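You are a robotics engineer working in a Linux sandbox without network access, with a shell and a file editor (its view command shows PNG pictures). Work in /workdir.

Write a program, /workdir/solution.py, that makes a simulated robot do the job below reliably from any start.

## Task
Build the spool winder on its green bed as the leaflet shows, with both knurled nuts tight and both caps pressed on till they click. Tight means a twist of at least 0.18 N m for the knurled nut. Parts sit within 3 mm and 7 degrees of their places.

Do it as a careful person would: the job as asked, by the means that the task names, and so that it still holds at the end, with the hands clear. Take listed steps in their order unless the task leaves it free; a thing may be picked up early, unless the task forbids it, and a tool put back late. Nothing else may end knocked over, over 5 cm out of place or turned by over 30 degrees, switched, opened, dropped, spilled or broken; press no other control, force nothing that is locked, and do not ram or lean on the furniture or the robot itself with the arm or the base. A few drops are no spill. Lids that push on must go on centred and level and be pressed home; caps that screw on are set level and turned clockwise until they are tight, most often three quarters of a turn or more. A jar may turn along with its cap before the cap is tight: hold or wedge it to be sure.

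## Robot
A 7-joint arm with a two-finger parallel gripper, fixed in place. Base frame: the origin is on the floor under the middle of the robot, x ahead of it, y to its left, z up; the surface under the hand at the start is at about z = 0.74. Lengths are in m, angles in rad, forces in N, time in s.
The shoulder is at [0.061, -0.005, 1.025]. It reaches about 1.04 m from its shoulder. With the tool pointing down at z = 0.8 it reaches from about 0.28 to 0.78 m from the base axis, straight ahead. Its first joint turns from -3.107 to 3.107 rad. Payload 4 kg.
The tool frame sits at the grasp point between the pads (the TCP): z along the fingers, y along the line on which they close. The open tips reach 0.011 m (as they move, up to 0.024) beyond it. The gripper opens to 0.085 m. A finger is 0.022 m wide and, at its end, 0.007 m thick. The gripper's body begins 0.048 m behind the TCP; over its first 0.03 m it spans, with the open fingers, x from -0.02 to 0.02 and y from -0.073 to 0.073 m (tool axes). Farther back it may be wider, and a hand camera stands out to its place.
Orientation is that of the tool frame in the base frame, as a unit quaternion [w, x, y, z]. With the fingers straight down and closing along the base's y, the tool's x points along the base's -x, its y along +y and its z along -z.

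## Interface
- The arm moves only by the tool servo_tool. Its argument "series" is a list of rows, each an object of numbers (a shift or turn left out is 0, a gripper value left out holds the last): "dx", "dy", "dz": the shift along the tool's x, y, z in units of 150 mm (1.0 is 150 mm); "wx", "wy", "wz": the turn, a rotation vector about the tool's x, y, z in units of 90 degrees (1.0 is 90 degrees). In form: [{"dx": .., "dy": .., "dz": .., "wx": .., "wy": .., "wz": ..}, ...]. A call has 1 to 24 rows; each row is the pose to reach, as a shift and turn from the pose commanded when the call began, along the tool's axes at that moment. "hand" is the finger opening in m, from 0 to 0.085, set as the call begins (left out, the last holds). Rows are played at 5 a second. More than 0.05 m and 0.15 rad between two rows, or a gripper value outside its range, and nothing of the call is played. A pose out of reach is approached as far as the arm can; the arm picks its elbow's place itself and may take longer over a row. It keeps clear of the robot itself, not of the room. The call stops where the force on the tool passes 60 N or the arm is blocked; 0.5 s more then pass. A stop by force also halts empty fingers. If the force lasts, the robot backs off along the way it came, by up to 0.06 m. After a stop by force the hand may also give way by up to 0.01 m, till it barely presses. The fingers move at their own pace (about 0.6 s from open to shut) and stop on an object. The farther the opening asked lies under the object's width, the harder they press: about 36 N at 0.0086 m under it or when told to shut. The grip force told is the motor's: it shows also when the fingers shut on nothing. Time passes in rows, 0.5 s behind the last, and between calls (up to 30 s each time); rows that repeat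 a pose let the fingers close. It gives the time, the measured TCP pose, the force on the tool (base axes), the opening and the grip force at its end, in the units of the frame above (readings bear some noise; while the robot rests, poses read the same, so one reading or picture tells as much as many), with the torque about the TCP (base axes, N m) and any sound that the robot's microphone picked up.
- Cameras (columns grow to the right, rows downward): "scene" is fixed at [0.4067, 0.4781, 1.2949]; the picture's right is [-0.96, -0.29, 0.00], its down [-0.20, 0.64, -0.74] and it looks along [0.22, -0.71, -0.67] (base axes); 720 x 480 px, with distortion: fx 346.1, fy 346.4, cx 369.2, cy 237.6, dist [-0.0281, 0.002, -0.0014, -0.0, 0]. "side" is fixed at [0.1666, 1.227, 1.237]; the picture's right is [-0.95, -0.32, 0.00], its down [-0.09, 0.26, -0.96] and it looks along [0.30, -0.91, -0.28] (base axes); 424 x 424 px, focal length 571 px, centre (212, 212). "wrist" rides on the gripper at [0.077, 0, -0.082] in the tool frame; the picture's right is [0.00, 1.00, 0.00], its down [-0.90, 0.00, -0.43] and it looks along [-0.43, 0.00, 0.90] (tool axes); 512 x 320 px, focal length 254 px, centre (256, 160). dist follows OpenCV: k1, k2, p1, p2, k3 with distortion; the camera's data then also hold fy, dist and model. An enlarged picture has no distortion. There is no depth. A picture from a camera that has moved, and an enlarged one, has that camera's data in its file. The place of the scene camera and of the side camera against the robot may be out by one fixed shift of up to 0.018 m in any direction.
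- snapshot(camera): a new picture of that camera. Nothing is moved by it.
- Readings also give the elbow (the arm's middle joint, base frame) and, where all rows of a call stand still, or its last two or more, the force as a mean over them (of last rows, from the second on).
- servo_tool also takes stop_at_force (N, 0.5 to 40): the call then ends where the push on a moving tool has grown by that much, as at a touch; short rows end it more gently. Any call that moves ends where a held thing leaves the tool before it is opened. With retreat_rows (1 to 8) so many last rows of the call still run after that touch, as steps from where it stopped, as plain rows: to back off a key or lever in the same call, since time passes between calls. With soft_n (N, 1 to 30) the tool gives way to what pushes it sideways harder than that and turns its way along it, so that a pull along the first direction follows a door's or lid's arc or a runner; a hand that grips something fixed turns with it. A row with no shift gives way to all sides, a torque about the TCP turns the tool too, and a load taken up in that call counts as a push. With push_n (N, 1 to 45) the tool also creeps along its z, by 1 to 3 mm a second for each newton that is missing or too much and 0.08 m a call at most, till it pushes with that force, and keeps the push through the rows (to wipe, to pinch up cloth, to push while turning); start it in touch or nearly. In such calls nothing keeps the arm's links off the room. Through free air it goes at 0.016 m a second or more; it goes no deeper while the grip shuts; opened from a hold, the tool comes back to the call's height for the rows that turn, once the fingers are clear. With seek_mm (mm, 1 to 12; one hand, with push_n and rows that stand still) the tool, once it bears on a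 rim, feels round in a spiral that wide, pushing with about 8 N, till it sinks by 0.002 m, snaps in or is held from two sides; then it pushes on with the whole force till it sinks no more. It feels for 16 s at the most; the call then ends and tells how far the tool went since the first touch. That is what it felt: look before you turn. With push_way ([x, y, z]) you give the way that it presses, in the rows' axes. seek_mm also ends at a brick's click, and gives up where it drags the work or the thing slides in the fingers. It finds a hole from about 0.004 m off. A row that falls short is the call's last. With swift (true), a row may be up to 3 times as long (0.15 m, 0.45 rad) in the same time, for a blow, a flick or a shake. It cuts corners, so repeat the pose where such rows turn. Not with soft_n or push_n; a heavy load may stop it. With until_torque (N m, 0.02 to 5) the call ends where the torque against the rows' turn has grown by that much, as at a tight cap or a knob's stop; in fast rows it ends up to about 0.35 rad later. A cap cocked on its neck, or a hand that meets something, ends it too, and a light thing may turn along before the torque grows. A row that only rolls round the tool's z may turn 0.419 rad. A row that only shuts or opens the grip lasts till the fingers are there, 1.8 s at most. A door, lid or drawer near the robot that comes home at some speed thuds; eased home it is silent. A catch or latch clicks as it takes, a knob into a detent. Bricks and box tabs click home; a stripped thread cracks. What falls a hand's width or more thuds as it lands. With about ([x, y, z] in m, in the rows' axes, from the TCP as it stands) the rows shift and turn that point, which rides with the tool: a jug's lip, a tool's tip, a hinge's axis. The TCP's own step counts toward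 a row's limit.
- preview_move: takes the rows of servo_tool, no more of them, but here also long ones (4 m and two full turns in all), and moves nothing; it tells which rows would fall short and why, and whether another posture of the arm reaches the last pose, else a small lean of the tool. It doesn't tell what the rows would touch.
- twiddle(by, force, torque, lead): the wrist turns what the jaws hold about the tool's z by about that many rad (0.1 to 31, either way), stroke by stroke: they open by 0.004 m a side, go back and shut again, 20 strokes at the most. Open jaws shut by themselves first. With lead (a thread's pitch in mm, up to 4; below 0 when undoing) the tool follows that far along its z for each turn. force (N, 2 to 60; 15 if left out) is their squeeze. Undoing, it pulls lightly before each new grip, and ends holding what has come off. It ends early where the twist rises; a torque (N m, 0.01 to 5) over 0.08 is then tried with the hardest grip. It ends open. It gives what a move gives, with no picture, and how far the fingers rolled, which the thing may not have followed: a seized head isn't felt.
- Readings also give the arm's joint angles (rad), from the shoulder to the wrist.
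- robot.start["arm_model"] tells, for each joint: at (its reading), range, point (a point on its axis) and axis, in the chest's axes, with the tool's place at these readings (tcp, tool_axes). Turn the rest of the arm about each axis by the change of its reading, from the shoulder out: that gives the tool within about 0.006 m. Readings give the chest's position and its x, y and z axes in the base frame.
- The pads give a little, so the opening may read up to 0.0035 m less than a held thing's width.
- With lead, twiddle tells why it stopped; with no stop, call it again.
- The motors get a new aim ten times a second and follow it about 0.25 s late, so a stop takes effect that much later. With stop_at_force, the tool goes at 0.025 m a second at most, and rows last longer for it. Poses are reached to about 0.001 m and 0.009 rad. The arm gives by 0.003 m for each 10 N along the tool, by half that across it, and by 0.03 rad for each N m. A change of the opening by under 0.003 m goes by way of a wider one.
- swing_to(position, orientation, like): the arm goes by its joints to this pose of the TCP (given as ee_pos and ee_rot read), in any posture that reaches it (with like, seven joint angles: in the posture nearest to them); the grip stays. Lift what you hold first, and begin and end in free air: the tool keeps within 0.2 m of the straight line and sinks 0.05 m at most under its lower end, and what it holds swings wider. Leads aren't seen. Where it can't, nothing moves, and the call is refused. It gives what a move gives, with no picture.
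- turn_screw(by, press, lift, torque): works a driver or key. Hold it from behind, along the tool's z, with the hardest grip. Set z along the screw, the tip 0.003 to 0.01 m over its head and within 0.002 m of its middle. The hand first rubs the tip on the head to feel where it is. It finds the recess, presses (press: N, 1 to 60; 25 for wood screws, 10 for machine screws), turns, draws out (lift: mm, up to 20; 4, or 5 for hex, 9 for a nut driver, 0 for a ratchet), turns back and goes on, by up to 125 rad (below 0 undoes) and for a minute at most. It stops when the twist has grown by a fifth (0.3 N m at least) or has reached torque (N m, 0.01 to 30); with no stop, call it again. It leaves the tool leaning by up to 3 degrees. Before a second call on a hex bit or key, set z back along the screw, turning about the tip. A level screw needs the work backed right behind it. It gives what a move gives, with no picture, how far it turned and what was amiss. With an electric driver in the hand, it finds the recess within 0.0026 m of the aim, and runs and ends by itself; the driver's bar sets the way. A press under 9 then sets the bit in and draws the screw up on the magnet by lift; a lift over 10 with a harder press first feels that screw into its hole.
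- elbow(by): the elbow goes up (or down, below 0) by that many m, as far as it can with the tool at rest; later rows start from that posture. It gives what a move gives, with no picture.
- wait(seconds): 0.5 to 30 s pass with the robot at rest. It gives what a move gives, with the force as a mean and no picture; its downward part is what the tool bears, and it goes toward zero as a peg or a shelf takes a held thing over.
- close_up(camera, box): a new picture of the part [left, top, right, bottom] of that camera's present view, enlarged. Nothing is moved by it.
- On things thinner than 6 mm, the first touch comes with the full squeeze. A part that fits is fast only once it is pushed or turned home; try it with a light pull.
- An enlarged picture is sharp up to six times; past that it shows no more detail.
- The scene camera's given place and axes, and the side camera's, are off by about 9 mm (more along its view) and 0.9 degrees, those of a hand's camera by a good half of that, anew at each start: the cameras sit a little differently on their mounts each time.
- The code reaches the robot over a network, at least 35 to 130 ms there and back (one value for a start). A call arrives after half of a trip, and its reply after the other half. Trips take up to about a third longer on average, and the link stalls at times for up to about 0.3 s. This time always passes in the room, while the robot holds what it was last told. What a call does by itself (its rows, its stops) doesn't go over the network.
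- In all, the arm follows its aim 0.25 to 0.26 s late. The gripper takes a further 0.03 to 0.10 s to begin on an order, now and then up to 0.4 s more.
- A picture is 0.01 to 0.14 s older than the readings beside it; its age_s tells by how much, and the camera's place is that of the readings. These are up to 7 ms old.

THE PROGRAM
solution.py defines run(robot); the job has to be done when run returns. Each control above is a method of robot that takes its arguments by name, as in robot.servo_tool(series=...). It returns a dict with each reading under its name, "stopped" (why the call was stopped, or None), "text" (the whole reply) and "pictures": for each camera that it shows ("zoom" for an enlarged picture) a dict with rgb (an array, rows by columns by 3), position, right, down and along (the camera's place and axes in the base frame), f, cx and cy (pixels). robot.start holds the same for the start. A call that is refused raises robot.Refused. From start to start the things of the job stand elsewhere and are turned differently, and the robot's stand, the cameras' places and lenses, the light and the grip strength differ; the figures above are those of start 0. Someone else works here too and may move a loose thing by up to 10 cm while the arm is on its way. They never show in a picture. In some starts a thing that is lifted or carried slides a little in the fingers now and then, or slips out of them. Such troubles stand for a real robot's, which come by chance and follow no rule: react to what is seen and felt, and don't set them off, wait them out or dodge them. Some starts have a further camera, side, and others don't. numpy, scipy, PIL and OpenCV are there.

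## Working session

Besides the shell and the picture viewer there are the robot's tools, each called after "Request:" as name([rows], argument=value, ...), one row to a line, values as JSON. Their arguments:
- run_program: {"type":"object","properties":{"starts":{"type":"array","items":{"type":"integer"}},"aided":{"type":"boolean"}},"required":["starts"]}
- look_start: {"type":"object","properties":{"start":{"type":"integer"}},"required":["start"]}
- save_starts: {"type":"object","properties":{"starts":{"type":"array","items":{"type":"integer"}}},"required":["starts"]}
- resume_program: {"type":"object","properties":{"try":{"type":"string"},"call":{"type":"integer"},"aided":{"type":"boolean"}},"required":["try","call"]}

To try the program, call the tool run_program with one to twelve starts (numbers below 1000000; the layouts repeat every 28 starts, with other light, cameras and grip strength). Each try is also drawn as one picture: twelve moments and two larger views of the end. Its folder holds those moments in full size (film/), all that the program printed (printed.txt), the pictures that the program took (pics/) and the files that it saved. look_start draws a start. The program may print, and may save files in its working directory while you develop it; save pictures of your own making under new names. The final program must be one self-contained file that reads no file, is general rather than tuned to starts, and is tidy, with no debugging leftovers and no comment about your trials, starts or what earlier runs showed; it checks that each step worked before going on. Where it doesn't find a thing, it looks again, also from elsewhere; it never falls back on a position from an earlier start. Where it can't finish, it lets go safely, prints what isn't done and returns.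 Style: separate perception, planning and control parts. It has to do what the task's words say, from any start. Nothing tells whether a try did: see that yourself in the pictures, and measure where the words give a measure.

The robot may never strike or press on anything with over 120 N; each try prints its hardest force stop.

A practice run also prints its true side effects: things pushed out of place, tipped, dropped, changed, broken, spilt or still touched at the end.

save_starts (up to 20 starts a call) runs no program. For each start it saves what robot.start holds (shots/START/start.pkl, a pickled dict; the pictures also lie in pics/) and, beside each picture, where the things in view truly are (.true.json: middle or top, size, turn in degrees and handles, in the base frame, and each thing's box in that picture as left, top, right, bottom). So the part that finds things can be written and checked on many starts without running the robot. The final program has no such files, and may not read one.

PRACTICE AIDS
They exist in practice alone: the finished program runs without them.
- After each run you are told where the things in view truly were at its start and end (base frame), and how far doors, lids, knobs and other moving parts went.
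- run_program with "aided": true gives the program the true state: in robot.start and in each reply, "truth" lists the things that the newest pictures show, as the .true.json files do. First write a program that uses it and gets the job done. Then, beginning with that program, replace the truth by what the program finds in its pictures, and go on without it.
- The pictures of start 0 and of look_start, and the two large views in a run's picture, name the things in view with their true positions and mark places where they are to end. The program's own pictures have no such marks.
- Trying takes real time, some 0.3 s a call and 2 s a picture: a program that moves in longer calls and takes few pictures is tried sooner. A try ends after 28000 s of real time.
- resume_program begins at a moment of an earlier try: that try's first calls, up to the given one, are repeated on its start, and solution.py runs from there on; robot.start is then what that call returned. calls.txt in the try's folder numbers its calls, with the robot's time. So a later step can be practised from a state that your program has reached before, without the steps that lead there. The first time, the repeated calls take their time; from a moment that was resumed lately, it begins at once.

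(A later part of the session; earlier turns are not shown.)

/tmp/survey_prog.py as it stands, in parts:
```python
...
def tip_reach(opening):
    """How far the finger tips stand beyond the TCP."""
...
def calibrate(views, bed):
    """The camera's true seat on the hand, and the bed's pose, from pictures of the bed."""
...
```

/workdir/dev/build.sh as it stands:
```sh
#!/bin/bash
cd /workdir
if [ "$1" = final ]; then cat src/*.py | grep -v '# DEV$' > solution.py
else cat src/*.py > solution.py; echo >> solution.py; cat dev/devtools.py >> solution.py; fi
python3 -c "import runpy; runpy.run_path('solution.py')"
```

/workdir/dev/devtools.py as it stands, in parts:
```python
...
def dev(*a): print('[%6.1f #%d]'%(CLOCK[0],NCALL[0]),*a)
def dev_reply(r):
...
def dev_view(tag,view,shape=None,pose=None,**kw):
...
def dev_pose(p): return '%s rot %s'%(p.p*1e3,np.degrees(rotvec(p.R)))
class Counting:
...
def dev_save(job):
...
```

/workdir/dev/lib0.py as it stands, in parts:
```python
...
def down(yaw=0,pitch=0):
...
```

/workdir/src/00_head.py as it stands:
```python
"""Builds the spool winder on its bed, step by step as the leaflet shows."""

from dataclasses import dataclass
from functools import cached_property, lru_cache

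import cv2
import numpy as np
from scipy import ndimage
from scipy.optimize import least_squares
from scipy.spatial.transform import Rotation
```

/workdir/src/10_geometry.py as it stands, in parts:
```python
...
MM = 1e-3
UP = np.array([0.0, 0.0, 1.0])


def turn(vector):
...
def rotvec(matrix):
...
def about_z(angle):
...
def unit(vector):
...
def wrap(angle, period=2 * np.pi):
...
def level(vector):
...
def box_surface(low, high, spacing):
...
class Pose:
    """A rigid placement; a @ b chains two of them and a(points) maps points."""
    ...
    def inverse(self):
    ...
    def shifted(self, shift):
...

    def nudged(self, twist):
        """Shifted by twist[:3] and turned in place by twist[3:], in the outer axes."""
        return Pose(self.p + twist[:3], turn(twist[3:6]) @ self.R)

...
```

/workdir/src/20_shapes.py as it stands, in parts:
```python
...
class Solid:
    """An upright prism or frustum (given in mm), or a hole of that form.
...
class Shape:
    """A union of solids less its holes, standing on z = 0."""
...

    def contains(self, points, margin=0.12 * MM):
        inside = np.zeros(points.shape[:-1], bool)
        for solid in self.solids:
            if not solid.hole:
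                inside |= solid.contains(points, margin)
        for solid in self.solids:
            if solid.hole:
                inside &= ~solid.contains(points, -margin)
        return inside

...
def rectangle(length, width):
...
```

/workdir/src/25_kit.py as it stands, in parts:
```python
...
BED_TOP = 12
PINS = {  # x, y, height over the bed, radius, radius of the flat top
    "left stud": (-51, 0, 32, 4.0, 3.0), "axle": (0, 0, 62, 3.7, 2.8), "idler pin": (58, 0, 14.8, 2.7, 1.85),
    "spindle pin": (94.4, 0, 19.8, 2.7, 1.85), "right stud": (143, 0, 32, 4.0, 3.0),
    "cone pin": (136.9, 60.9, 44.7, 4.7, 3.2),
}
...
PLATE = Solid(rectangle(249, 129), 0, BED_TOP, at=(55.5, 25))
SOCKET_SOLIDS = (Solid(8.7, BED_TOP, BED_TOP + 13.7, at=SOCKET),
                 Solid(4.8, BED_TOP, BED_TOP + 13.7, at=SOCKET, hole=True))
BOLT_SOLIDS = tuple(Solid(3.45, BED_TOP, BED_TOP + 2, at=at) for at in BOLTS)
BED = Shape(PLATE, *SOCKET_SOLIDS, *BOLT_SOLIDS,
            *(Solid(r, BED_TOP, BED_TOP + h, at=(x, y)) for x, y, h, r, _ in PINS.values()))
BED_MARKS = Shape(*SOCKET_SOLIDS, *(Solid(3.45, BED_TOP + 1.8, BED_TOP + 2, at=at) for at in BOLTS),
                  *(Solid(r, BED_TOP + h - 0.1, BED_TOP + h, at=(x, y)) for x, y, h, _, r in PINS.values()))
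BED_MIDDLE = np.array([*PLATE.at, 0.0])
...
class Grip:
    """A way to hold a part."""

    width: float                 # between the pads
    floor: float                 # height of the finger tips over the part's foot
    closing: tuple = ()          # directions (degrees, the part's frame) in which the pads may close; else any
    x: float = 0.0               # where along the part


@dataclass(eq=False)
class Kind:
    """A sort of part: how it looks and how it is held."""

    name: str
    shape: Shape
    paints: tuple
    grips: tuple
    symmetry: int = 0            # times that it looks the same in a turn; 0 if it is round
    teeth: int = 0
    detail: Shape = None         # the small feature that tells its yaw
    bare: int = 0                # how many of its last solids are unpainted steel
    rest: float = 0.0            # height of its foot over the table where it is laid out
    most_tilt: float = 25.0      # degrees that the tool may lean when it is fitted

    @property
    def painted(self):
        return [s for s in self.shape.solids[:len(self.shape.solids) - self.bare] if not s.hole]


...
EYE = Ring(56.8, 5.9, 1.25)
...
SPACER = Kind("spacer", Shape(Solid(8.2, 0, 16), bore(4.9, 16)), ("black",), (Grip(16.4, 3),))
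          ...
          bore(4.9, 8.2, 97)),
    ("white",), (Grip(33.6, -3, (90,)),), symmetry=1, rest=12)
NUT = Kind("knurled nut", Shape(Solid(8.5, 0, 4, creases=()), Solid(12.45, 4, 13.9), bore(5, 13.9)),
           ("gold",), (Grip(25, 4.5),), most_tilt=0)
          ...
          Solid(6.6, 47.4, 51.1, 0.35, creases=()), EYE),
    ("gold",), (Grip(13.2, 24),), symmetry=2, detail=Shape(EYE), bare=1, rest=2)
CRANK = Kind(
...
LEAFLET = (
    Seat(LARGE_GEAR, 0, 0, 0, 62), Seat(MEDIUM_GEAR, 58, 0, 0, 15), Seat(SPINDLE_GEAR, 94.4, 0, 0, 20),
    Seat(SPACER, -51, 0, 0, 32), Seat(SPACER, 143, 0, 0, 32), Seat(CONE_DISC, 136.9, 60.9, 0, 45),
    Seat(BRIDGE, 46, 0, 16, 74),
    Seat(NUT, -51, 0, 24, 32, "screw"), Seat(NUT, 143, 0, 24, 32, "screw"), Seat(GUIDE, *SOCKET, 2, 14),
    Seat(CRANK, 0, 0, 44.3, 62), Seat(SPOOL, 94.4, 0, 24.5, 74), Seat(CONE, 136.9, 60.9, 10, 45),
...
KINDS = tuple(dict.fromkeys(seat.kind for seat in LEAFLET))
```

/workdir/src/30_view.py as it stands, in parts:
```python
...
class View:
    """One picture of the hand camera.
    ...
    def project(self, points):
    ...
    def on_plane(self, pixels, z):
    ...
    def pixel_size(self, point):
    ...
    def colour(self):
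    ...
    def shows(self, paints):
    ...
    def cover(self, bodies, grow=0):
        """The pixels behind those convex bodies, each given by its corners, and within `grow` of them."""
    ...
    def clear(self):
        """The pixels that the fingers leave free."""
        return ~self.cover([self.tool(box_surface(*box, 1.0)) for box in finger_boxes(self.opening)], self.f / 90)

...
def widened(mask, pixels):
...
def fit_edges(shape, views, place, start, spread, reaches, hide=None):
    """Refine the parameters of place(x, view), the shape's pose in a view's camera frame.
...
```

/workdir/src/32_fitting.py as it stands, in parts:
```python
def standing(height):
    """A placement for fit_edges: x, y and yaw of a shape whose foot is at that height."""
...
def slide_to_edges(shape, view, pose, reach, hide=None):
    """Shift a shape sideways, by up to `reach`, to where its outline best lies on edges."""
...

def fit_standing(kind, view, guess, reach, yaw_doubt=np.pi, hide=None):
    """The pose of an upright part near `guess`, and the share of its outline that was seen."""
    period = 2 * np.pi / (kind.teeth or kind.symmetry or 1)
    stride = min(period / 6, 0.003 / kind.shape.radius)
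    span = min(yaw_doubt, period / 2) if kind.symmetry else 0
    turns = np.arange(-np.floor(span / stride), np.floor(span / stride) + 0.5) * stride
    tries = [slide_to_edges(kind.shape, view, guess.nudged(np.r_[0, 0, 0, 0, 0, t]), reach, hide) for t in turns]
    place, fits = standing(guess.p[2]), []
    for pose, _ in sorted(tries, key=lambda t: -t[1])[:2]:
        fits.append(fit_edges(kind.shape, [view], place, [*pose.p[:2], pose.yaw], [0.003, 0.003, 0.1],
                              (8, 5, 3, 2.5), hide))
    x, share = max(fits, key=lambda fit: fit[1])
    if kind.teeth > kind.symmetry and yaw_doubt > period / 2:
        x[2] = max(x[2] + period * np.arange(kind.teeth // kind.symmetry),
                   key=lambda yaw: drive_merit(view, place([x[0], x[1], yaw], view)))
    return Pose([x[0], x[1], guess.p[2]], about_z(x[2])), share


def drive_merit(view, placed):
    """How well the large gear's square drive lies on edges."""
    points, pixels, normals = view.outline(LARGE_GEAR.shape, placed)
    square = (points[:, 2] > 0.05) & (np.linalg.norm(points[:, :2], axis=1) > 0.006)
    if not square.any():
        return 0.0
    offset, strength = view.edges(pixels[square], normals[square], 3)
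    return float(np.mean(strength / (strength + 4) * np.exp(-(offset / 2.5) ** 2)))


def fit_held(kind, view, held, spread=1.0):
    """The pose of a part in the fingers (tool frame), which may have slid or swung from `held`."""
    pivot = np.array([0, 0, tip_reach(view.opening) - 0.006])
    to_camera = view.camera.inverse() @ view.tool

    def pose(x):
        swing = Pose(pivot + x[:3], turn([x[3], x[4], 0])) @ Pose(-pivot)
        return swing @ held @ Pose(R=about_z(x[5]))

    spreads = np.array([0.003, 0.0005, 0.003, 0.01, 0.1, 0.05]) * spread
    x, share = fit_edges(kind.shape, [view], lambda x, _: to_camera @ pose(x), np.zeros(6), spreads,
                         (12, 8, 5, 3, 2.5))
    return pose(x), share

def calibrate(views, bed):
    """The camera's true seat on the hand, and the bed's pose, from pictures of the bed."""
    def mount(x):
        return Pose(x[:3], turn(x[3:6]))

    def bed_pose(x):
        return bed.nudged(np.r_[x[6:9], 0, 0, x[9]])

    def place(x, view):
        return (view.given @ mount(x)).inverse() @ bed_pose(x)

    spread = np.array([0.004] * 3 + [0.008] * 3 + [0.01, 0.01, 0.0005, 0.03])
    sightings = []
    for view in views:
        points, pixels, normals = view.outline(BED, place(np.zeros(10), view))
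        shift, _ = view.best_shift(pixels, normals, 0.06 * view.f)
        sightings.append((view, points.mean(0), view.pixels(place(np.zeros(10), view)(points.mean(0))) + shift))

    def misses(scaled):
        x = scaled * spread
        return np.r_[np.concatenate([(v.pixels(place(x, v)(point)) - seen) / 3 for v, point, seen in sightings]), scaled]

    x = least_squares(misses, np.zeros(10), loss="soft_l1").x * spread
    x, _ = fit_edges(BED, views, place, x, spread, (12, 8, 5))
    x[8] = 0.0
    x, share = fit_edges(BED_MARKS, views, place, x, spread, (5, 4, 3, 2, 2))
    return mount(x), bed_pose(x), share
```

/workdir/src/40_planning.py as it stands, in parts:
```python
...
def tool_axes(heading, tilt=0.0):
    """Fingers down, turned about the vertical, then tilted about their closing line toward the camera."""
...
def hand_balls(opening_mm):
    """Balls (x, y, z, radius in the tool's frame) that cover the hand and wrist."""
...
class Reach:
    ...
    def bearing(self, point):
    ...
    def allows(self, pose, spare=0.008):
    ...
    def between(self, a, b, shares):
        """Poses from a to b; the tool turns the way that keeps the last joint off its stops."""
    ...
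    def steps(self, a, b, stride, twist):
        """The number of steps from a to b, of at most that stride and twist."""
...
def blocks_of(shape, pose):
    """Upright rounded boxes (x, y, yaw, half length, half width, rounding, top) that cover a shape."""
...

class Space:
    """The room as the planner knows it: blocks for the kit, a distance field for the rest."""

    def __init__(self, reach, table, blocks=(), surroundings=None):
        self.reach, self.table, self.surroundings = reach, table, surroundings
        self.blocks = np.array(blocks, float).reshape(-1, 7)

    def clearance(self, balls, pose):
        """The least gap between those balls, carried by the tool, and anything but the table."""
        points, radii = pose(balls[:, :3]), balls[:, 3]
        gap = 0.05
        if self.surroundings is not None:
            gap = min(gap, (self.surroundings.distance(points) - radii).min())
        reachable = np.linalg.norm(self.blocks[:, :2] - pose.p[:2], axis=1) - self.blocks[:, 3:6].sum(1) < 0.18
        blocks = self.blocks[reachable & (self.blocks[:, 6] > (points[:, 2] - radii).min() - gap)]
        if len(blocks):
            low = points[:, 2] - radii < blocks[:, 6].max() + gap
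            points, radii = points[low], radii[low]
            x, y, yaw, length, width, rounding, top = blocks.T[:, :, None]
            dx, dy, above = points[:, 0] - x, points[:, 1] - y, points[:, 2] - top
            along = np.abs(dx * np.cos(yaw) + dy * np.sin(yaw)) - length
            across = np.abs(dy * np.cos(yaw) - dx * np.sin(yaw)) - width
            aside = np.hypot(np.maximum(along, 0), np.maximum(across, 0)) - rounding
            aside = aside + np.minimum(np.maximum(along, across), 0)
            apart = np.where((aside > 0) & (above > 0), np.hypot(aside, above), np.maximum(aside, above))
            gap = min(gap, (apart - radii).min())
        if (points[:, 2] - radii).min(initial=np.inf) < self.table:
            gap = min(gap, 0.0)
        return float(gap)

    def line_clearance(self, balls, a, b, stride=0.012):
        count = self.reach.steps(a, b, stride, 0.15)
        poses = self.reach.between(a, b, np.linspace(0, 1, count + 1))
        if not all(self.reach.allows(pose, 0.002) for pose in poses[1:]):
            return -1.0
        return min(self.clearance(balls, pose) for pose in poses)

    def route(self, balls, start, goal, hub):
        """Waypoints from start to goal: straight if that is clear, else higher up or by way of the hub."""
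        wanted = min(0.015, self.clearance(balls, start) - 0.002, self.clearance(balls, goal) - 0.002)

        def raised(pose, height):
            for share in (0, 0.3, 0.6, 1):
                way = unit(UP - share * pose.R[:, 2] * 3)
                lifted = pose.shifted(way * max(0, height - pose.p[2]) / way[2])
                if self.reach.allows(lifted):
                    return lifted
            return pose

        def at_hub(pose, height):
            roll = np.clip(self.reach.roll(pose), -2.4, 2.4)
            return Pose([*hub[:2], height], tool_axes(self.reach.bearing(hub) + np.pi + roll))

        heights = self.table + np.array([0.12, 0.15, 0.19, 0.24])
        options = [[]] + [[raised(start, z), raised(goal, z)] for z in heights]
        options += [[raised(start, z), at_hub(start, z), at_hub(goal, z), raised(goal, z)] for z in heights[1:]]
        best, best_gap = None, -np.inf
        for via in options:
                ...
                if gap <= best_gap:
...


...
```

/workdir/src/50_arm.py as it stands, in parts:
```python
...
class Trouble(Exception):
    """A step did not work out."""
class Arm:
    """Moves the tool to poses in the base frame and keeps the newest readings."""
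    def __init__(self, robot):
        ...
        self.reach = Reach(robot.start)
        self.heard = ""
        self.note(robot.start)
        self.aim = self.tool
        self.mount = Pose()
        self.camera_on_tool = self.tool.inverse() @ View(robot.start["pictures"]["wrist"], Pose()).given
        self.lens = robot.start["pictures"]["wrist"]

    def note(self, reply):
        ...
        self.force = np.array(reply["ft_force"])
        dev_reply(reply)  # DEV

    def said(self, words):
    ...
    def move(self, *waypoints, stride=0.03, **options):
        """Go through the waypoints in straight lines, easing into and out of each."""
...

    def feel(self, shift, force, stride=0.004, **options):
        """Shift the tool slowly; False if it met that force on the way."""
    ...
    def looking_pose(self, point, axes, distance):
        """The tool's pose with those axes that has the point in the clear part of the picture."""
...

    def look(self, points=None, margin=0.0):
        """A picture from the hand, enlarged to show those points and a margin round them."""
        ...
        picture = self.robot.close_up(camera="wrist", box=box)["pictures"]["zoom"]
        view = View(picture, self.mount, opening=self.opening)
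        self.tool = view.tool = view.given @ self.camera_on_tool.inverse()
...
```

```bash
cd /workdir; python3 - <<'E'
import re
def sub(f,a,b,n=1):
    s=open(f).read(); assert a in s,(f,a); open(f,'w').write(s.replace(a,b,n))
# geometry / shapes
sub('src/10_geometry.py','UP = np.array([0.0, 0.0, 1.0])\n','UP = np.array([0.0, 0.0, 1.0])\nTABLE = 0.74\n')
sub('src/20_shapes.py','''    def contains(self, points, margin=0.12 * MM):
        inside = np.zeros''','''    def bodies(self, pose):
        """The corners of convex bodies that cover the shape."""
        return [pose(solid.corners) for solid in self.solids if not solid.hole]

    @cached_property
    def skin(self):
        """Points all round the rims."""
        return np.concatenate([self.hull] + [np.c_[s.at + s.rim[::4], np.full(len(s.rim[::4]), s.foot)]
                                             for s in self.solids if not s.hole and not s.round])

    def contains(self, points, margin=0.12 * MM):
        inside = np.zeros''')
# kit
sub('src/25_kit.py','''BED = Shape(PLATE, *SOCKET_SOLIDS, *BOLT_SOLIDS,
            *(Solid(r, BED_TOP, BED_TOP + h, at=(x, y)) for x, y, h, r, _ in PINS.values()))
''','''BED_PINS = Shape(*SOCKET_SOLIDS, *(Solid(r, BED_TOP, BED_TOP + h, at=(x, y)) for x, y, h, r, _ in PINS.values()))
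BED = Shape(PLATE, *BED_PINS.solids, *BOLT_SOLIDS)
''')
sub('src/25_kit.py','''    rest: float = 0.0            # height of its foot over the table where it is laid out
''','''    stand: Shape = None          # what it is laid out on
    rest: float = 0.0            # height of its foot over the table there
''')
sub('src/25_kit.py','''("white",), (Grip(33.6, -3, (90,)),), symmetry=1, rest=12)''','''("white",), (Grip(33.6, -3, (90,)),), symmetry=1,
    stand=Shape(*(Solid(rectangle(14, 54), 0, 12, at=(x, 0)) for x in (-70, 70))), rest=12)''')
sub('src/25_kit.py','''detail=Shape(EYE), bare=1, rest=2)''','''detail=Shape(EYE), bare=1, stand=Shape(Solid(23, 0, 14)), rest=2)''')
# view
sub('src/30_view.py','self.f / 90)','self.f / 50)')
# fitting
s=open('src/32_fitting.py').read()
a=s.index('def fit_standing'); b=s.index('def calibrate')
s=s[:a]+'''def fit_standing(kind, view, guess, reach, yaw_doubt=np.pi, hide=None):
    """The pose of an upright part near `guess`, and the share of its outline that was seen."""
    period = 2 * np.pi / (kind.teeth or kind.symmetry or 1)
    stride = min(period / 6, 0.003 / kind.shape.radius)
    span = min(yaw_doubt, period / 2) if kind.symmetry else 0
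    turns = np.arange(-np.floor(span / stride), np.floor(span / stride) + 0.5) * stride
    tries = [slide_to_edges(kind.shape, view, guess.turned(angle), reach, hide) for angle in turns]
    fits = [fit_edges(kind.shape, [view], standing(guess.p[2]), [*pose.p[:2], pose.yaw], [0.003, 0.003, 0.1],
                      (8, 5, 3, 2.5), hide) for pose, _ in sorted(tries, key=lambda t: -t[1])[:2]]
    x, share = max(fits, key=lambda fit: fit[1])
    pose = Pose([x[0], x[1], guess.p[2]], about_z(x[2]))
    if kind.detail and yaw_doubt > period / 4:
        pose = yaw_by_detail(kind, view, pose)
    return pose, share


def yaw_by_detail(kind, view, pose):
    """Turn a part to where its telling detail best lies on edges; a gear turns by whole teeth."""
    turns = np.arange(0, 2 * np.pi / kind.symmetry - 1e-6, 2 * np.pi / (kind.teeth or 72))
    pose = max((pose.turned(angle) for angle in turns),
               key=lambda turned: slide_to_edges(kind.detail, view, turned, 0.6 * MM)[1])
    if kind.teeth:
        return pose
    x, _ = fit_edges(kind.detail, [view], standing(pose.p[2]), [*pose.p[:2], pose.yaw], [0.001, 0.001, 0.1], (4, 3, 2))
    return Pose(pose.p, about_z(x[2]))


def fit_seated(kind, view, seat, hide=None):
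    """The pose of a part that is on its pin but may stand higher than `seat`, and the share that was seen."""
    def pose(x):
        return seat.nudged([*x[:3], 0, 0, x[3]])

    fits = [fit_edges(kind.shape, [view], lambda x, _: view.camera.inverse() @ pose(x), [0, 0, height, 0],
                      [0.0004, 0.0004, 0.003, 0.05], (8, 5, 3, 2.5), hide) for height in (0, 4 * MM, 9 * MM)]
    x, share = max(fits, key=lambda fit: fit[1])
    return pose(x), share


def fit_held(kind, view, held, spread=1.0):
    """The pose of a part in the fingers (tool frame), which may have slid or swung from `held`."""
    pivot = np.array([0, 0, tip_reach(view.opening) - 0.006])
    to_camera = view.camera.inverse() @ view.tool

    def pose(x):
        swing = Pose(pivot + x[:3], turn([x[3], x[4], 0])) @ Pose(-pivot)
        return swing @ held @ Pose(R=about_z(x[5]))

    spreads = np.array([0.003, 0.0005, 0.003, 0.01, 0.1, 0.05]) * spread
    x, share = fit_edges(kind.shape, [view], lambda x, _: to_camera @ pose(x), np.zeros(6), spreads,
                         (12, 8, 5, 3, 2.5))
    return pose(x), share


'''+s[b:]
open('src/32_fitting.py','w').write(s)
sub('src/10_geometry.py','''    def nudged(self, twist):''','''    def turned(self, angle, centre=None):
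        """Turned about the vertical through `centre`, or in place."""
        centre = self.p if centre is None else centre
        return Pose(centre, about_z(angle)) @ self.shifted(-centre)

    def nudged(self, twist):''')
E
cat > src/34_finding.py <<'E'
# ---------------------------------------------------------------------------
# Perception: finding things by their paint
# ---------------------------------------------------------------------------

@dataclass(eq=False)
class Part:
    kind: Kind
    pose: Pose
    score: float = 0.0

    @property
    def hull(self):
        return self.pose(self.kind.shape.hull)

    @property
    def middle(self):
        hull = self.kind.shape.hull
        return self.pose((hull.min(0) + hull.max(0)) / 2)


def commonest_colour(view):
    colours = view.colour[view.clear]
    counts, *edges = np.histogram2d(colours[:, 0], colours[:, 1], 60, [(-0.3, 0.3)] * 2)
    peak = np.unravel_index(ndimage.gaussian_filter(counts, 1).argmax(), counts.shape)
    hue = [edge[k] + 0.005 for edge, k in zip(edges, peak)]
    return np.median(colours[np.linalg.norm(colours[:, :2] - hue, axis=1) < 0.025], 0)


def blobs(mask, least):
    """The pixels (column, row) of each connected patch that has at least so many."""
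    count, labels, stats, _ = cv2.connectedComponentsWithStats(mask.astype(np.uint8))
    return [np.argwhere(labels == k)[:, ::-1] for k in range(1, count) if stats[k, cv2.CC_STAT_AREA] >= least]


def find_green(view):
    """The middle of the largest green patch, and the bed's pose if that patch is all of it."""
    patches = blobs(ndimage.binary_opening(view.shows(["green"]), iterations=2), 1000)
    if not patches:
        return None, None
    points = view.on_plane(max(patches, key=len), TABLE + BED_TOP * MM)[:, :2]
    (x, y), sides, degrees = cv2.minAreaRect(points.astype(np.float32))
    middle, yaw = np.array([x, y, TABLE]), np.radians(degrees + 90 * (sides[1] > sides[0]))
    if np.abs(np.sort(sides)[::-1] - np.ptp(PLATE.outline, axis=0)).max() > 0.015:
        return middle, None
    poses = [Pose(middle, about_z(angle)) @ Pose(-BED_MIDDLE) for angle in (yaw, yaw + np.pi)]
    return middle, max(poses, key=lambda pose: slide_to_edges(BED_PINS, view, pose, 0.008)[1])


def match_paint(view, kind, pose, reach, visible):
    """Shift a part by up to `reach` to where it best covers its paint; the score is their overlap."""
    middle = Part(kind, pose).middle
    scale = view.pixel_size(middle)
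    bodies = [pose(solid.corners) for solid in kind.painted]
    body = view.cover(bodies)
    if not view.inside(view.project(np.concatenate(bodies)), -0.004 / scale).all() or body.sum() < 20:
        return Part(kind, pose)
    band, span = int(0.005 / scale) + 1, int(reach / scale) + 1
    left, top, width, height = cv2.boundingRect(body.astype(np.uint8))

    def window(mask, border):
        padded = np.pad(mask, border)
        return padded[top:top + height + 2 * border, left:left + width + 2 * border].astype(np.float32)

    def overlap(mask, stencil):
        return cv2.matchTemplate(window(mask, band + span), stencil, cv2.TM_CCORR)

    body = window(body, band)
    rim = (widened(body, band) & ~widened(body, 1)).astype(np.float32)
    painted = view.shows(kind.paints) & visible
    score = overlap(painted, body) / (np.maximum(overlap(visible, body), 0.85 * body.sum()) + overlap(painted, rim))
    ground = overlap(view.shows(["table"]) & visible, rim) / (overlap(visible, rim) + 1)
    score *= np.clip(ground / 0.4, 0, 1)
    row, column = np.unravel_index(score.argmax(), score.shape)
    seen = view.on_plane(view.project(middle) + [column - span, row - span], middle[2])
    return Part(kind, pose.shifted(seen - middle), float(score.max()))


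def sight_parts(view, kinds, visible):
    """Where the visible pixels suggest upright parts of those kinds, the likeliest first."""
    sightings = []
    for kind in kinds:
        foot, shape = TABLE + kind.rest * MM, kind.shape
        height = foot + kind.painted[0 if kind.symmetry == 1 else -1].top / 2
        for patch in blobs(view.shows(kind.paints[:1]) & visible, 20):
            points = view.on_plane(patch, height)
            centre, spread = points.mean(0), np.ptp(points[:, :2], axis=0).max()
            if not 0.7 * shape.radius < spread < 2.5 * shape.radius + shape.height:
                continue
            yaws = [0.0]
            if kind.symmetry == 1:
                axis = np.linalg.eigh(np.cov(points[:, :2].T))[1][:, 1]
                yaws = np.arctan2(axis[1], axis[0]) + np.add.outer([0, np.pi], [-0.1, 0, 0.1]).ravel()
            guesses = [Pose([*centre[:2], foot], about_z(yaw)) @ Pose([*-kind.painted[0].at, 0]) for yaw in yaws]
            sightings.append(max((match_paint(view, kind, guess, spread / 3, visible) for guess in guesses),
                                 key=lambda part: part.score))
    return sorted(sightings, key=lambda part: -part.score)


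def identify(view, spot, visible):
    """The part that an enlarged picture shows at that spot, judged by paint and edges, or None."""
    parts = []
    for part in sight_parts(view, KINDS, visible):
        if part.score > 0.4 and np.linalg.norm(level(part.middle - spot)) < 0.02:
            kind = part.kind
            ends = (0, np.pi) if kind.symmetry == 1 else (0,)
            pose, share = max((fit_standing(kind, view, part.pose.turned(end, part.middle), 0.004,
                                            0.15 if kind.symmetry == 1 else np.pi) for end in ends),
                              key=lambda fit: fit[1])
            parts.append(Part(kind, pose, part.score * share))
            dev_note(kind.name, '%.2f %.2f' % (part.score, share))  # DEV
    return max((part for part in parts if part.score > 0.35), key=lambda part: part.score, default=None)


# ---------------------------------------------------------------------------
# Perception: the scene
# ---------------------------------------------------------------------------

class Surroundings:
    """How high all that is no part of the kit stands. What no picture has shown to be free counts as solid."""

    CELL = np.array([0.005, 0.005, 0.01])
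    LEVELS = 50
    LEAFLET_SLOPE, LEAFLET_HALF_WIDTH = 1.38, 0.28

    def __init__(self, middle):
        self.corner = middle - [0.35, 0.6, 0]
        self.height = np.full((160, 240), self.LEVELS)
        self.spots = self.corner + np.stack([*np.indices(self.height.shape), 0 * self.height], 2) * self.CELL
        self.behind_bed = np.abs(self.spots[0, :, 1] - middle[1]) < self.LEAFLET_HALF_WIDTH
        self.field = None

    def carve(self, view):
        """Free the space along every ray that ends on the bare table."""
        bare = np.zeros(view.size, bool)
        for patch in blobs(ndimage.binary_opening(view.shows(["table"])), 600):
            bare[tuple(patch.T)] = True
        for step in range(self.LEVELS):
            cells = np.argwhere(self.height > step)
            pixels = view.project(self.spots[tuple(cells.T)] + step * self.CELL * UP)
            inside = view.inside(pixels)
            self.height[tuple(cells[inside][bare[tuple(np.round(pixels[inside]).astype(int).T)]].T)] = step
        self.field = None

    def exempt(self, bodies):
        """Free the ground under things whose shapes are known."""
        mask = np.zeros(self.height.shape, np.uint8)
        for corners in bodies:
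            cells = np.round((corners - self.corner) / self.CELL)[:, 1::-1].astype(np.int32)
            cv2.fillConvexPoly(mask, cv2.convexHull(cells), 1)
        self.height[widened(mask, 1.5)] = 0
        self.field = None

    def relief(self):
        """The heights, without specks, open toward the robot, and sloping where the leaflet leans back."""
        height = ndimage.grey_opening(self.height, 2)
        free, rows = height[:, self.behind_bed] == 0, np.arange(len(height))[:, None]
        front = int(np.median(free.argmax(0))) + 2
        height[:front] = height[front]
        run = rows - (rows * free).max(0)
        ramp = np.where(run > 0, np.ceil(run * self.LEAFLET_SLOPE * self.CELL[0] / self.CELL[2]) + 1, self.LEVELS)
        height[:, self.behind_bed] = np.minimum(height[:, self.behind_bed], ramp)
        return height

    def distance(self, points):
        if self.field is None:
            height = self.relief()[..., None]
            free = (np.arange(self.LEVELS) > height) | (height == 0)
            self.field = ndimage.distance_transform_edt(free, self.CELL).astype(np.float32)
        return ndimage.map_coordinates(self.field, ((points - self.corner) / self.CELL).T, order=1, mode="nearest")


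class Scene:
    """What is known of the table: the bed, the parts on it and off it, and the surroundings."""

    def __init__(self, bed):
        self.bed, self.middle = bed, bed(BED_MIDDLE)
        self.loose, self.built, self.stands = [], [], {}
        self.surroundings = Surroundings(self.middle)
        self.surroundings.exempt(BED.bodies(bed))

    def things(self, but=None):
        """The shape and pose of each known thing."""
        parts = [(part.kind.shape, part.pose) for part in self.loose + self.built if part is not but]
        return [(BED, self.bed), *self.stands.items(), *parts]

    def lacks(self, kind):
        return sum(part.kind is kind for part in self.loose + self.built) < sum(seat.kind is kind for seat in LEAFLET)

    def add(self, part):
        self.loose.append(part)
        self.surroundings.exempt(part.kind.shape.bodies(part.pose))
        if part.kind.stand and part.kind.stand not in self.stands:
            self.stands[part.kind.stand] = pose = part.pose.shifted(-part.kind.rest * MM * UP)
            self.surroundings.exempt(part.kind.stand.bodies(pose))

    def unexplained(self, view):
        """The pixels that neither the fingers nor known things take up."""
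        bodies = [body for shape, pose in self.things() if shape not in self.stands for body in shape.bodies(pose)]
        return view.clear & ~view.cover(bodies, 2)

    def forget_missing(self, view):
        """Drop the loose parts in whose place the picture shows bare table."""
        bare = view.shows(["table"])
        for part in list(self.loose):
            body = view.cover([part.pose(solid.corners) for solid in part.kind.painted])
            if view.inside(view.project(part.hull)).all() and bare[body].mean() > 0.75:
                self.loose.remove(part)

    def hider(self, but=None):
        """A test for which points the known things hide from an eye."""
        def hide(points, eye):
            rays = points[:, None] + unit(eye - points)[:, None] * np.arange(2, 110, 2.5)[:, None] * MM
            low, high = rays.min((0, 1)), rays.max((0, 1))
            hidden = np.zeros(len(points), bool)
            for shape, pose in self.things(but):
                if np.linalg.norm(level(np.clip(pose.p, low, high) - pose.p)) < shape.radius:
                    hidden |= shape.contains(pose.inverse()(rays)).any(1)
            return hidden

        return hide


E
```

```text
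(no output)
```

```bash
cd /workdir; python3 - <<'E'
s=open('src/40_planning.py').read()
a=s.index('class Space:')
s=s[:a]+'''class Space:
    """The room as the planner knows it: blocks for the kit, a distance field for the rest."""

    CRUISE = TABLE + np.array([0.09, 0.125, 0.165, 0.21])

    def __init__(self, reach, scene):
        self.reach, self.surroundings = reach, scene.surroundings
        self.hub = scene.middle - [0.1, 0, 0]
        self.blocks = np.array([block for thing in scene.things() for block in blocks_of(*thing)])

    def clearance(self, balls, pose):
        """The least gap between those balls, carried by the tool, and anything but the table."""
        points, radii = pose(balls[:, :3]), balls[:, 3]
        gap = min(0.05, (self.surroundings.distance(points) - radii).min())
        lowest = (points[:, 2] - radii).min()
        reachable = np.linalg.norm(self.blocks[:, :2] - pose.p[:2], axis=1) - self.blocks[:, 3:6].sum(1) < 0.18
        blocks = self.blocks[reachable & (self.blocks[:, 6] > lowest - gap)]
        if len(blocks):
            low = points[:, 2] - radii < blocks[:, 6].max() + gap
            points, radii = points[low], radii[low]
            x, y, yaw, length, width, rounding, top = blocks.T[:, :, None]
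            dx, dy, above = points[:, 0] - x, points[:, 1] - y, points[:, 2] - top
            along = np.abs(dx * np.cos(yaw) + dy * np.sin(yaw)) - length
            across = np.abs(dy * np.cos(yaw) - dx * np.sin(yaw)) - width
            aside = np.hypot(np.maximum(along, 0), np.maximum(across, 0)) - rounding
            aside = aside + np.minimum(np.maximum(along, across), 0)
            apart = np.where((aside > 0) & (above > 0), np.hypot(aside, above), np.maximum(aside, above))
            gap = min(gap, (apart - radii).min())
        return float(gap if lowest >= TABLE else min(gap, 0.0))

    def line_clearance(self, balls, a, b, stride=0.012):
        count = self.reach.steps(a, b, stride, 0.15)
        poses = self.reach.between(a, b, np.linspace(0, 1, count + 1))
        if not all(self.reach.allows(pose, 0.002) for pose in poses[1:]):
            return -1.0
        return min(self.clearance(balls, pose) for pose in poses)

    def route(self, balls, start, goal):
        """Waypoints from start to goal, over the tops of loose parts and if need be by way of the hub."""
        wanted = min(0.015, self.clearance(balls, start) - 0.002, self.clearance(balls, goal) - 0.002)

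        def raised(pose, height):
            lack = max(0, height - (pose(balls[:, :3])[:, 2] - balls[:, 3]).min())
            inward = unit(level(self.reach.shoulder - pose.p))
            lifts = (pose.shifted(lack * (UP + slant * inward)) for slant in (0, 0.15, 0.3, 0.6, 1))
            return next((lifted for lifted in lifts if self.reach.allows(lifted, 0.004)), pose)

        def at_hub(pose, height):
            roll = np.clip(self.reach.roll(pose), -2.4, 2.4)
            return raised(Pose(self.hub, tool_axes(self.reach.bearing(self.hub) + np.pi + roll)), height)

        options = [[]] if np.linalg.norm(level(goal.p - start.p)) < 0.03 else []
        options += [[raised(start, z), raised(goal, z)] for z in self.CRUISE]
        options += [[raised(start, z), at_hub(start, z), at_hub(goal, z), raised(goal, z)] for z in self.CRUISE]
        best, best_gap = None, -np.inf
        for via in options:
            gap, path = np.inf, [start, *via, goal]
            for a, b in zip(path, path[1:]):
                gap = min(gap, self.line_clearance(balls, a, b, 0.02))
                if gap <= best_gap:
                    break
            if gap > best_gap:
                best, best_gap = path[1:], gap
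            if gap >= wanted:
                break
        return best if best_gap > min(0.0, wanted) else None


@dataclass(eq=False)
class Hold:
    """A part in the fingers; its pose is in the tool's frame."""

    kind: Kind
    grip: Grip
    pose: Pose

    @property
    def tilt(self):
        return np.degrees(np.pi - self.pose.lean)

    @property
    def balls(self):
        skin = self.pose(self.kind.shape.skin)
        return np.c_[skin, np.zeros(len(skin))]


@dataclass(eq=False)
class Grasp:
    """The tool's pose for taking a part, the pose before it, and the hold that will come of it."""

    tool: Pose
    hover: Pose
    hold: Hold


@dataclass(eq=False)
class Place:
    """Where a part's foot is to stand, with which yaws, and from how high it is lowered straight down."""

    spot: np.ndarray
    yaws: np.ndarray
    rise: float
    roll: float = 0.0            # the last joint's best angle there


ANY_YAW = np.radians(np.arange(0, 360, 10))


def meshing_yaw(gear, spot, neighbour):
    """A yaw at which a gear at `spot` has its teeth in its neighbour's gaps."""
    line = np.arctan2(*(spot - neighbour.pose.p)[1::-1])
    return line + np.pi + (np.pi - neighbour.kind.teeth * (neighbour.pose.yaw - line)) / gear.teeth


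def place_of(seat, scene):
    kind = seat.kind
    spot = scene.bed(np.array([seat.x, seat.y, BED_TOP + seat.z]) * MM)
    gears = [part for part in scene.built if part.kind.teeth]
    yaw = meshing_yaw(kind, spot, gears[-1]) if kind.teeth and gears else scene.bed.yaw
    yaws = yaw + 2 * np.pi * np.arange(kind.symmetry) / kind.symmetry if kind.symmetry else ANY_YAW
    return Place(spot, yaws, (seat.entry - seat.z + 4) * MM, 2.4 if seat.fastening == "screw" else 0.0)


def plan_release(space, hold, place):
    """The cost and the pose of the best way to stand a held part in a place; no pose if there is none."""
    balls = hand_balls(round(hold.grip.released / MM))
    goals = [Pose(place.spot, about_z(yaw)) for yaw in place.yaws]
    costs = [(30 if place.roll else 3) * abs(space.reach.roll(goal @ hold.pose.inverse()) - place.roll) for goal in goals]
    best = (np.inf, None)
    for cost, goal in sorted(zip(costs, goals), key=lambda option: option[0]):
        tool = goal @ hold.pose.inverse()
        above = tool.shifted((place.rise + 0.005) * UP)
        if cost < best[0] and space.reach.allows(tool) and space.reach.allows(above):
            gap = space.line_clearance(balls, above, tool, 0.02)
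            cost += 60 * max(0, 1 - gap / 0.006) ** 2
            if gap > 0.0005 and cost < best[0]:
                best = (cost, goal)
    return best


def plan_parking(space, hold):
    """A pose on the bare table near the hub where a held part can be stood and taken afresh, or None."""
    radius = hold.kind.shape.radius
    patch = box_surface((-radius, -radius, 0.004), (radius, radius, 0.005), 0.01)
    patch = patch[np.linalg.norm(patch[:, :2], axis=1) <= radius + 0.004]
    spots = space.hub + box_surface((-0.1, -0.3, 0), (0.2, 0.3, 1e-6), 0.02)[::2]
    spots = spots[np.argsort(np.linalg.norm(spots - space.hub, axis=1))]
    for room in (0.035, 0.02):
        for spot in spots:
            if (space.surroundings.is_bare(spot + patch)
                    and space.clearance(np.c_[patch, np.zeros(len(patch))], Pose(spot)) > room
                    and space.reach.allows(Pose(spot + 0.12 * UP, tool_axes(np.pi)))):
                goal = plan_release(space, hold, Place(spot, ANY_YAW, 0.03))[1]
                if goal is not None:
                    return goal
    return None


def pad_spot(opening, tilt):
    """The point of the tool that is level with the lowest finger corner, under the middle of the grip."""
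    lean, half, height = abs(tilt), 0.011, 0.007
    along_tip = min(height / max(np.tan(lean), 1e-9), 2 * half / np.cos(lean) - height * np.tan(lean))
    inward = (along_tip - height * np.tan(lean)) / 2
    corner = np.array([-half, 0, tip_reach(opening)])
    return (corner + inward * np.array([np.cos(lean), 0, np.sin(lean)])) * [1 if tilt >= 0 else -1, 1, 1]


def grasps_of(part):
    """Each way to take an upright part, with a cost that grows as the tool leans."""
    kind, pose = part.kind, part.pose
    for rank, grip in enumerate(kind.grips):
        headings = [pose.yaw + np.radians(angle + side) for angle in grip.closing for side in (90, 270)]
        spot = pose(np.array([grip.x, 0, grip.floor]) * MM)
        for heading, tilt, sway in product(headings or np.radians(np.arange(0, 360, 15)),
                                           (0, 8, -8, 16, -16, 24, -24, 32, -32, 40, 48),
                                           (0, 3, -3, 6, -6) if len(grip.closing) == 1 else (0,)):
            axes = tool_axes(heading, np.radians(tilt))
            square = Pose(spot - axes @ pad_spot(grip.width * MM, np.radians(tilt)), axes)
            tool = Pose(spot, turn(np.radians(sway) * about_z(heading)[:, 0])) @ square.shifted(-spot)
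            rise = unit(UP - tool.R[:, 2])
            hover = tool.shifted(rise / rise[2] * max(0.07, kind.shape.height - grip.floor * MM + 0.03))
            yield abs(tilt) + 5 * abs(sway) + 25 * rank, Grasp(tool, hover, Hold(kind, grip, square.inverse() @ pose))


def plan_grasp(space, part, place, habit=None):
    """The best grasp of a part that is bound for a place, or None; it keeps to `habit` where that costs little."""
    reach, options = space.reach, []
    for cost, grasp in grasps_of(part):
        cost += 2 * abs(reach.roll(grasp.tool))
        if habit is not None:
            cost += min(20, 40 * np.linalg.norm(rotvec(habit.tool.R.T @ grasp.tool.R)))
        options.append((cost, grasp))
    best = (np.inf, None)
    for cost, grasp in sorted(options, key=lambda option: option[0]):
        if cost >= best[0]:
            break
        if not all(map(reach.allows, (grasp.tool, grasp.hover, grasp.tool.shifted(0.025 * UP)))):
            continue
        balls = hand_balls(round(grasp.hold.grip.approach / MM))
        gap = space.clearance(balls, grasp.tool)
        if gap > 0.001:
            gap = min(gap, space.line_clearance(balls, grasp.hover, grasp.tool))
        cost += 100 * max(0, 1 - gap / 0.007) ** 2
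        if gap > 0.001 and cost < best[0]:
            fits = grasp.hold.tilt < part.kind.most_tilt + 1
            cost += min(plan_release(space, grasp.hold, place)[0] if fits else np.inf, 200 if part.kind.stand else 60)
            if cost < best[0]:
                best = (cost, grasp)
    return best[1]


'''
open('src/40_planning.py','w').write(s)
def sub(f,a,b,n=1):
    s=open(f).read(); assert a in s,(f,a); open(f,'w').write(s.replace(a,b,n))
sub('src/00_head.py','from functools import cached_property, lru_cache\n','from functools import cached_property, lru_cache\nfrom itertools import product\n')
sub('src/25_kit.py','''    x: float = 0.0               # where along the part
''','''    x: float = 0.0               # where along the part

    @property
    def approach(self):
        return min(self.width + 12, 85) * MM

    @property
    def released(self):
        return min(self.width + 9, 85) * MM
''')
sub('src/25_kit.py','stand=Shape(Solid(23, 0, 14)), rest=2)','stand=Shape(Solid(23, 0, 14)), rest=2,\n    most_tilt=48)')
sub('src/34_finding.py','''    def relief(self):''','''    def is_bare(self, points):
        return not ndimage.map_coordinates(self.height, ((points - self.corner) / self.CELL).T[:2], order=0,
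                                           cval=self.LEVELS).any()

    def relief(self):''')
# arm
sub('src/50_arm.py','''        self.heard = ""
        self.note(robot.start)
        self.aim = self.tool
        self.mount = Pose()
''','''        self.sounds = []
        self.note(robot.start)
        self.aim = self.tool
        self.hold = None
        self.mount, self.tint = Pose(), None
''')
sub('src/50_arm.py','''        dev_reply(reply)  # DEV
''','''        self.sounds += [word for line in reply["text"].splitlines() if line.startswith("heard:")
                        for word in re.findall("[a-z]+", line)[1:]]
        dev_reply(reply)  # DEV
''')
sub('src/00_head.py','from dataclasses','import re\nfrom dataclasses')
sub('src/50_arm.py','''    def feel(self,''','''    @property
    def balls(self):
        balls = hand_balls(round(self.opening / MM))
        return balls if self.hold is None else np.r_[balls, self.hold.balls]

    @property
    def load(self):
        """The pose of the part in the hand."""
        return self.tool @ self.hold.pose

    def check_grip(self):
        if self.hold is not None and abs(self.opening / MM - self.hold.grip.width + 1) > 4.5:
            raise Trouble("it is not in the fingers as it should be")

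    def travel(self, space, goal):
        """Go to a pose by a clear way."""
        path = space.route(self.balls, self.aim, goal)
        if path is None:
            raise Trouble("there is no clear way")
        arrived = self.move(*path)
        self.check_grip()
        if arrived and np.linalg.norm(self.tool.p - goal.p) > 2 * MM:
            self.aim = self.tool
            arrived = self.move(goal)
        if not arrived or np.linalg.norm(self.tool.p - goal.p) > 5 * MM:
            raise Trouble("the arm was stopped on its way")

    def feel(self,''')
sub('src/50_arm.py','''    def look(self,''','''    def peering_pose(self, eye):
        """The tool's pose that has the camera at that point, looking down."""
        axes = tool_axes(np.pi, np.radians(20))
        return Pose(eye - axes @ self.camera_on_tool.p, axes)

    def look(self,''')
sub('src/50_arm.py','View(picture, self.mount, opening=self.opening)','View(picture, self.mount, opening=self.opening, tint=self.tint)')
E
cat > src/55_scout.py <<'E'
# ---------------------------------------------------------------------------
# Control: looking about
# ---------------------------------------------------------------------------

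class Scout:
    """Carries the camera about to find the bed and the parts, and keeps the scene up to date."""

    LOOKOUTS = [np.array([x, y, 0.36]) for y in (0, -0.15, 0.15, -0.3, 0.3) for x in (0.02, 0.19, -0.15)]

    def __init__(self, arm):
        self.arm, self.scene = arm, None

    @property
    def space(self):
        return Space(self.arm.reach, self.scene)

    def find_bed(self):
        """Find the bed, and by its pins the camera's true seat on the hand."""
        arm = self.arm
        sideways = np.clip(arm.tool.p[1], -0.12, 0.12) - arm.tool.p[1]
        arm.feel(np.array([0, np.clip(sideways, -0.06, 0.06), 0]), 15, 0.005)
        eyes = [np.array([x, y, TABLE + 0.42]) for y in (0, 0.15, -0.12) for x in (0.53, 0.43)]
        arm.swing(arm.peering_pose(eyes[0]))
        arm.grip(0.085)
        for eye in eyes:
            for _ in range(3):
                arm.move(arm.peering_pose(eye))
                view = arm.look()
                arm.tint = view.tint = commonest_colour(view)
                middle, bed = find_green(view)
                dev_view('bed', view, BED if bed else None, bed)  # DEV
                if bed is not None and self.study_bed(bed):
                    return
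                if middle is None:
                    break
                eye = middle + [-0.07, 0, 0.36]
        raise Trouble("the bed was not found")

    def study_bed(self, bed):
        arm, views = self.arm, []
        for heading, tilts in ((90, [0]), (180, [20]), (270, [0]), (180, [-10, 0, 10])):
            poses = [arm.looking_pose(bed(BED_MIDDLE) + 0.02 * UP, tool_axes(*np.radians([heading, tilt])), 0.28)
                     for tilt in tilts]
            for pose in list(filter(arm.reach.allows, poses))[:1]:
                arm.move(pose)
                for ends in ((-0.065, 0.06), (0.055, 0.178)):
                    views.append(arm.look(bed([[x, y, 0.014] for x in ends for y in (-0.036, 0.086)]), 0.004))
        mount, bed, share = max((calibrate(views, bed.turned(end, bed(BED_MIDDLE))) for end in (0, np.pi)),
                                key=lambda fit: fit[2])
        dev('mount', dev_pose(mount), 'bed', dev_pose(bed), '%.2f' % share, len(views))  # DEV
        if share > 0.5:
            arm.mount, self.scene = mount, Scene(Pose([*bed.p[:2], TABLE], bed.R))
        return share > 0.5

    def survey(self):
        """Look the table over from the bed outward, going only where earlier pictures have shown room."""
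        arm, scene = self.arm, self.scene
        for lookout in self.LOOKOUTS:
            pose = arm.peering_pose(scene.middle + lookout)
            if arm.reach.allows(pose) and (lookout[1] == 0 or self.space.clearance(arm.balls, pose) > 0.01):
                arm.move(pose)
                self.scan()
            else: dev('skip', lookout, arm.reach.allows(pose))  # DEV

    def scan(self):
        """Take a wide picture, and an enlarged one of each thing in it that may be a part still lacking."""
        arm, scene = self.arm, self.scene
        wide, examined = arm.look(), []
        dev_view('scan', wide)  # DEV
        scene.surroundings.carve(wide)
        scene.forget_missing(wide)
        for hint in sight_parts(wide, list(filter(scene.lacks, KINDS)), scene.unexplained(wide)):
            fresh = all(np.linalg.norm(level(hint.middle - spot)) > 0.015 for spot in examined)
            if hint.score > 0.3 and fresh and scene.lacks(hint.kind):
                examined.append(hint.middle)
                close = arm.look(hint.hull, 0.018)
                part = identify(close, hint.middle, scene.unexplained(close))
                dev_identified(close, hint, part)  # DEV
                if part is not None and scene.lacks(part.kind):
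                    scene.add(part)

    def find(self, kind, near):
        """A loose part of that kind; if none is known, it is sought, first round the place `near`."""
        arm, scene = self.arm, self.scene
        lookouts = sorted((scene.middle + lookout for lookout in self.LOOKOUTS),
                          key=lambda eye: np.linalg.norm(level(eye - near) + [0.05, 0, 0]))
        for eye in lookouts + [eye - [0.05, 0.04, 0.08] for eye in lookouts]:
            if any(part.kind is kind for part in scene.loose):
                break
            pose = arm.peering_pose(eye)
            if arm.reach.allows(pose) and self.space.clearance(hand_balls(85), pose) > 0.01:
                arm.travel(self.space, pose)
                arm.grip(0.085)
                self.scan()
        return next((part for part in scene.loose if part.kind is kind), None)

    def measure(self, part, reach, yaw_doubt):
        """Fit a loose part anew in an enlarged picture; False if it is not there."""
        view = self.arm.look(part.hull, reach + 0.003)
        pose, share = fit_standing(part.kind, view, part.pose, reach, yaw_doubt, self.scene.hider(part))
        painted = view.shows(part.kind.paints)[view.cover([pose(s.corners) for s in part.kind.painted]) & view.clear]
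        dev_measured('measure', view, part, pose, share, painted.mean() if painted.size else -1)  # DEV
        if share > 0.45:
            part.pose = pose
        return share > 0.45


E
cat > src/60_job.py <<'E'
def run(robot):
    arm=Arm(Counting(robot)); scout=Scout(arm)
    scout.find_bed(); scout.survey()
    dev_compare(scout.scene); dev_save(scout)
E
cat >> dev/devtools.py <<'E'
NOTES=[]
def dev_note(*a): NOTES.append(' '.join(a))
def dev_true(kind,p):
    ts=[t for t in TRUTH.get(kind.name,[])[-2 if kind in (NUT,SPACER) else -1:]]
    if not ts: return None
    return min(ts,key=lambda t:np.linalg.norm(np.array(t['centre'][:2])-p[:2]))
def dev_err(kind,pose):
    m=Part(kind,pose).middle; t=dev_true(kind,m)
    if t is None: return ''
    per=360/(kind.symmetry or 1)
    return 'err%s y%.0f t%.0f'%(np.round((m-t['centre'])*1e3).astype(int),wrap(np.degrees(pose.yaw)-t['yaw'],per) if kind.symmetry else 0,t['tilt'])
def dev_identified(view,hint,part):
    dev('id',hint.kind.name,'%.2f'%hint.score,hint.middle[:2],NOTES,'->',part and part.kind.name,dev_err(part.kind,part.pose) if part else ''); NOTES.clear()
    dev_view('id '+(part.kind.name if part else 'none'),view,part and part.kind.shape,part and part.pose,f=view.f,tint=view.tint,spot=hint.middle)
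def dev_measured(tag,view,part,pose,share,paint=0):
    dev(' ',tag,part.kind.name,'d',(pose.p-part.pose.p)*1e3,'%.1f'%np.degrees(wrap(pose.yaw-part.pose.yaw)),'s%.2f p%.2f'%(share,paint),dev_err(part.kind,pose))
    dev_view(tag,view,part.kind.shape,pose,f=view.f,tint=view.tint,kind=part.kind.name)
def dev_compare(scene):
    print('FOUND',len(scene.loose),'lacks',[k.name for k in KINDS if scene.lacks(k)])
    h=scene.surroundings.relief(); im=cv2.applyColorMap((np.sqrt(h/50)*255).astype(np.uint8),cv2.COLORMAP_JET)
    im=cv2.resize(im,None,fx=3,fy=3,interpolation=cv2.INTER_NEAREST)
    for shape,pose in scene.things():
        for b in shape.bodies(pose): cv2.polylines(im,[cv2.convexHull((((b-scene.surroundings.corner)/0.005)[:,1::-1]*3+1).astype(np.int32))],True,(255,255,255))
    cv2.imwrite('map.png',im[::-1,::-1])
E
dev/build.sh
```

```text
(no output)
```

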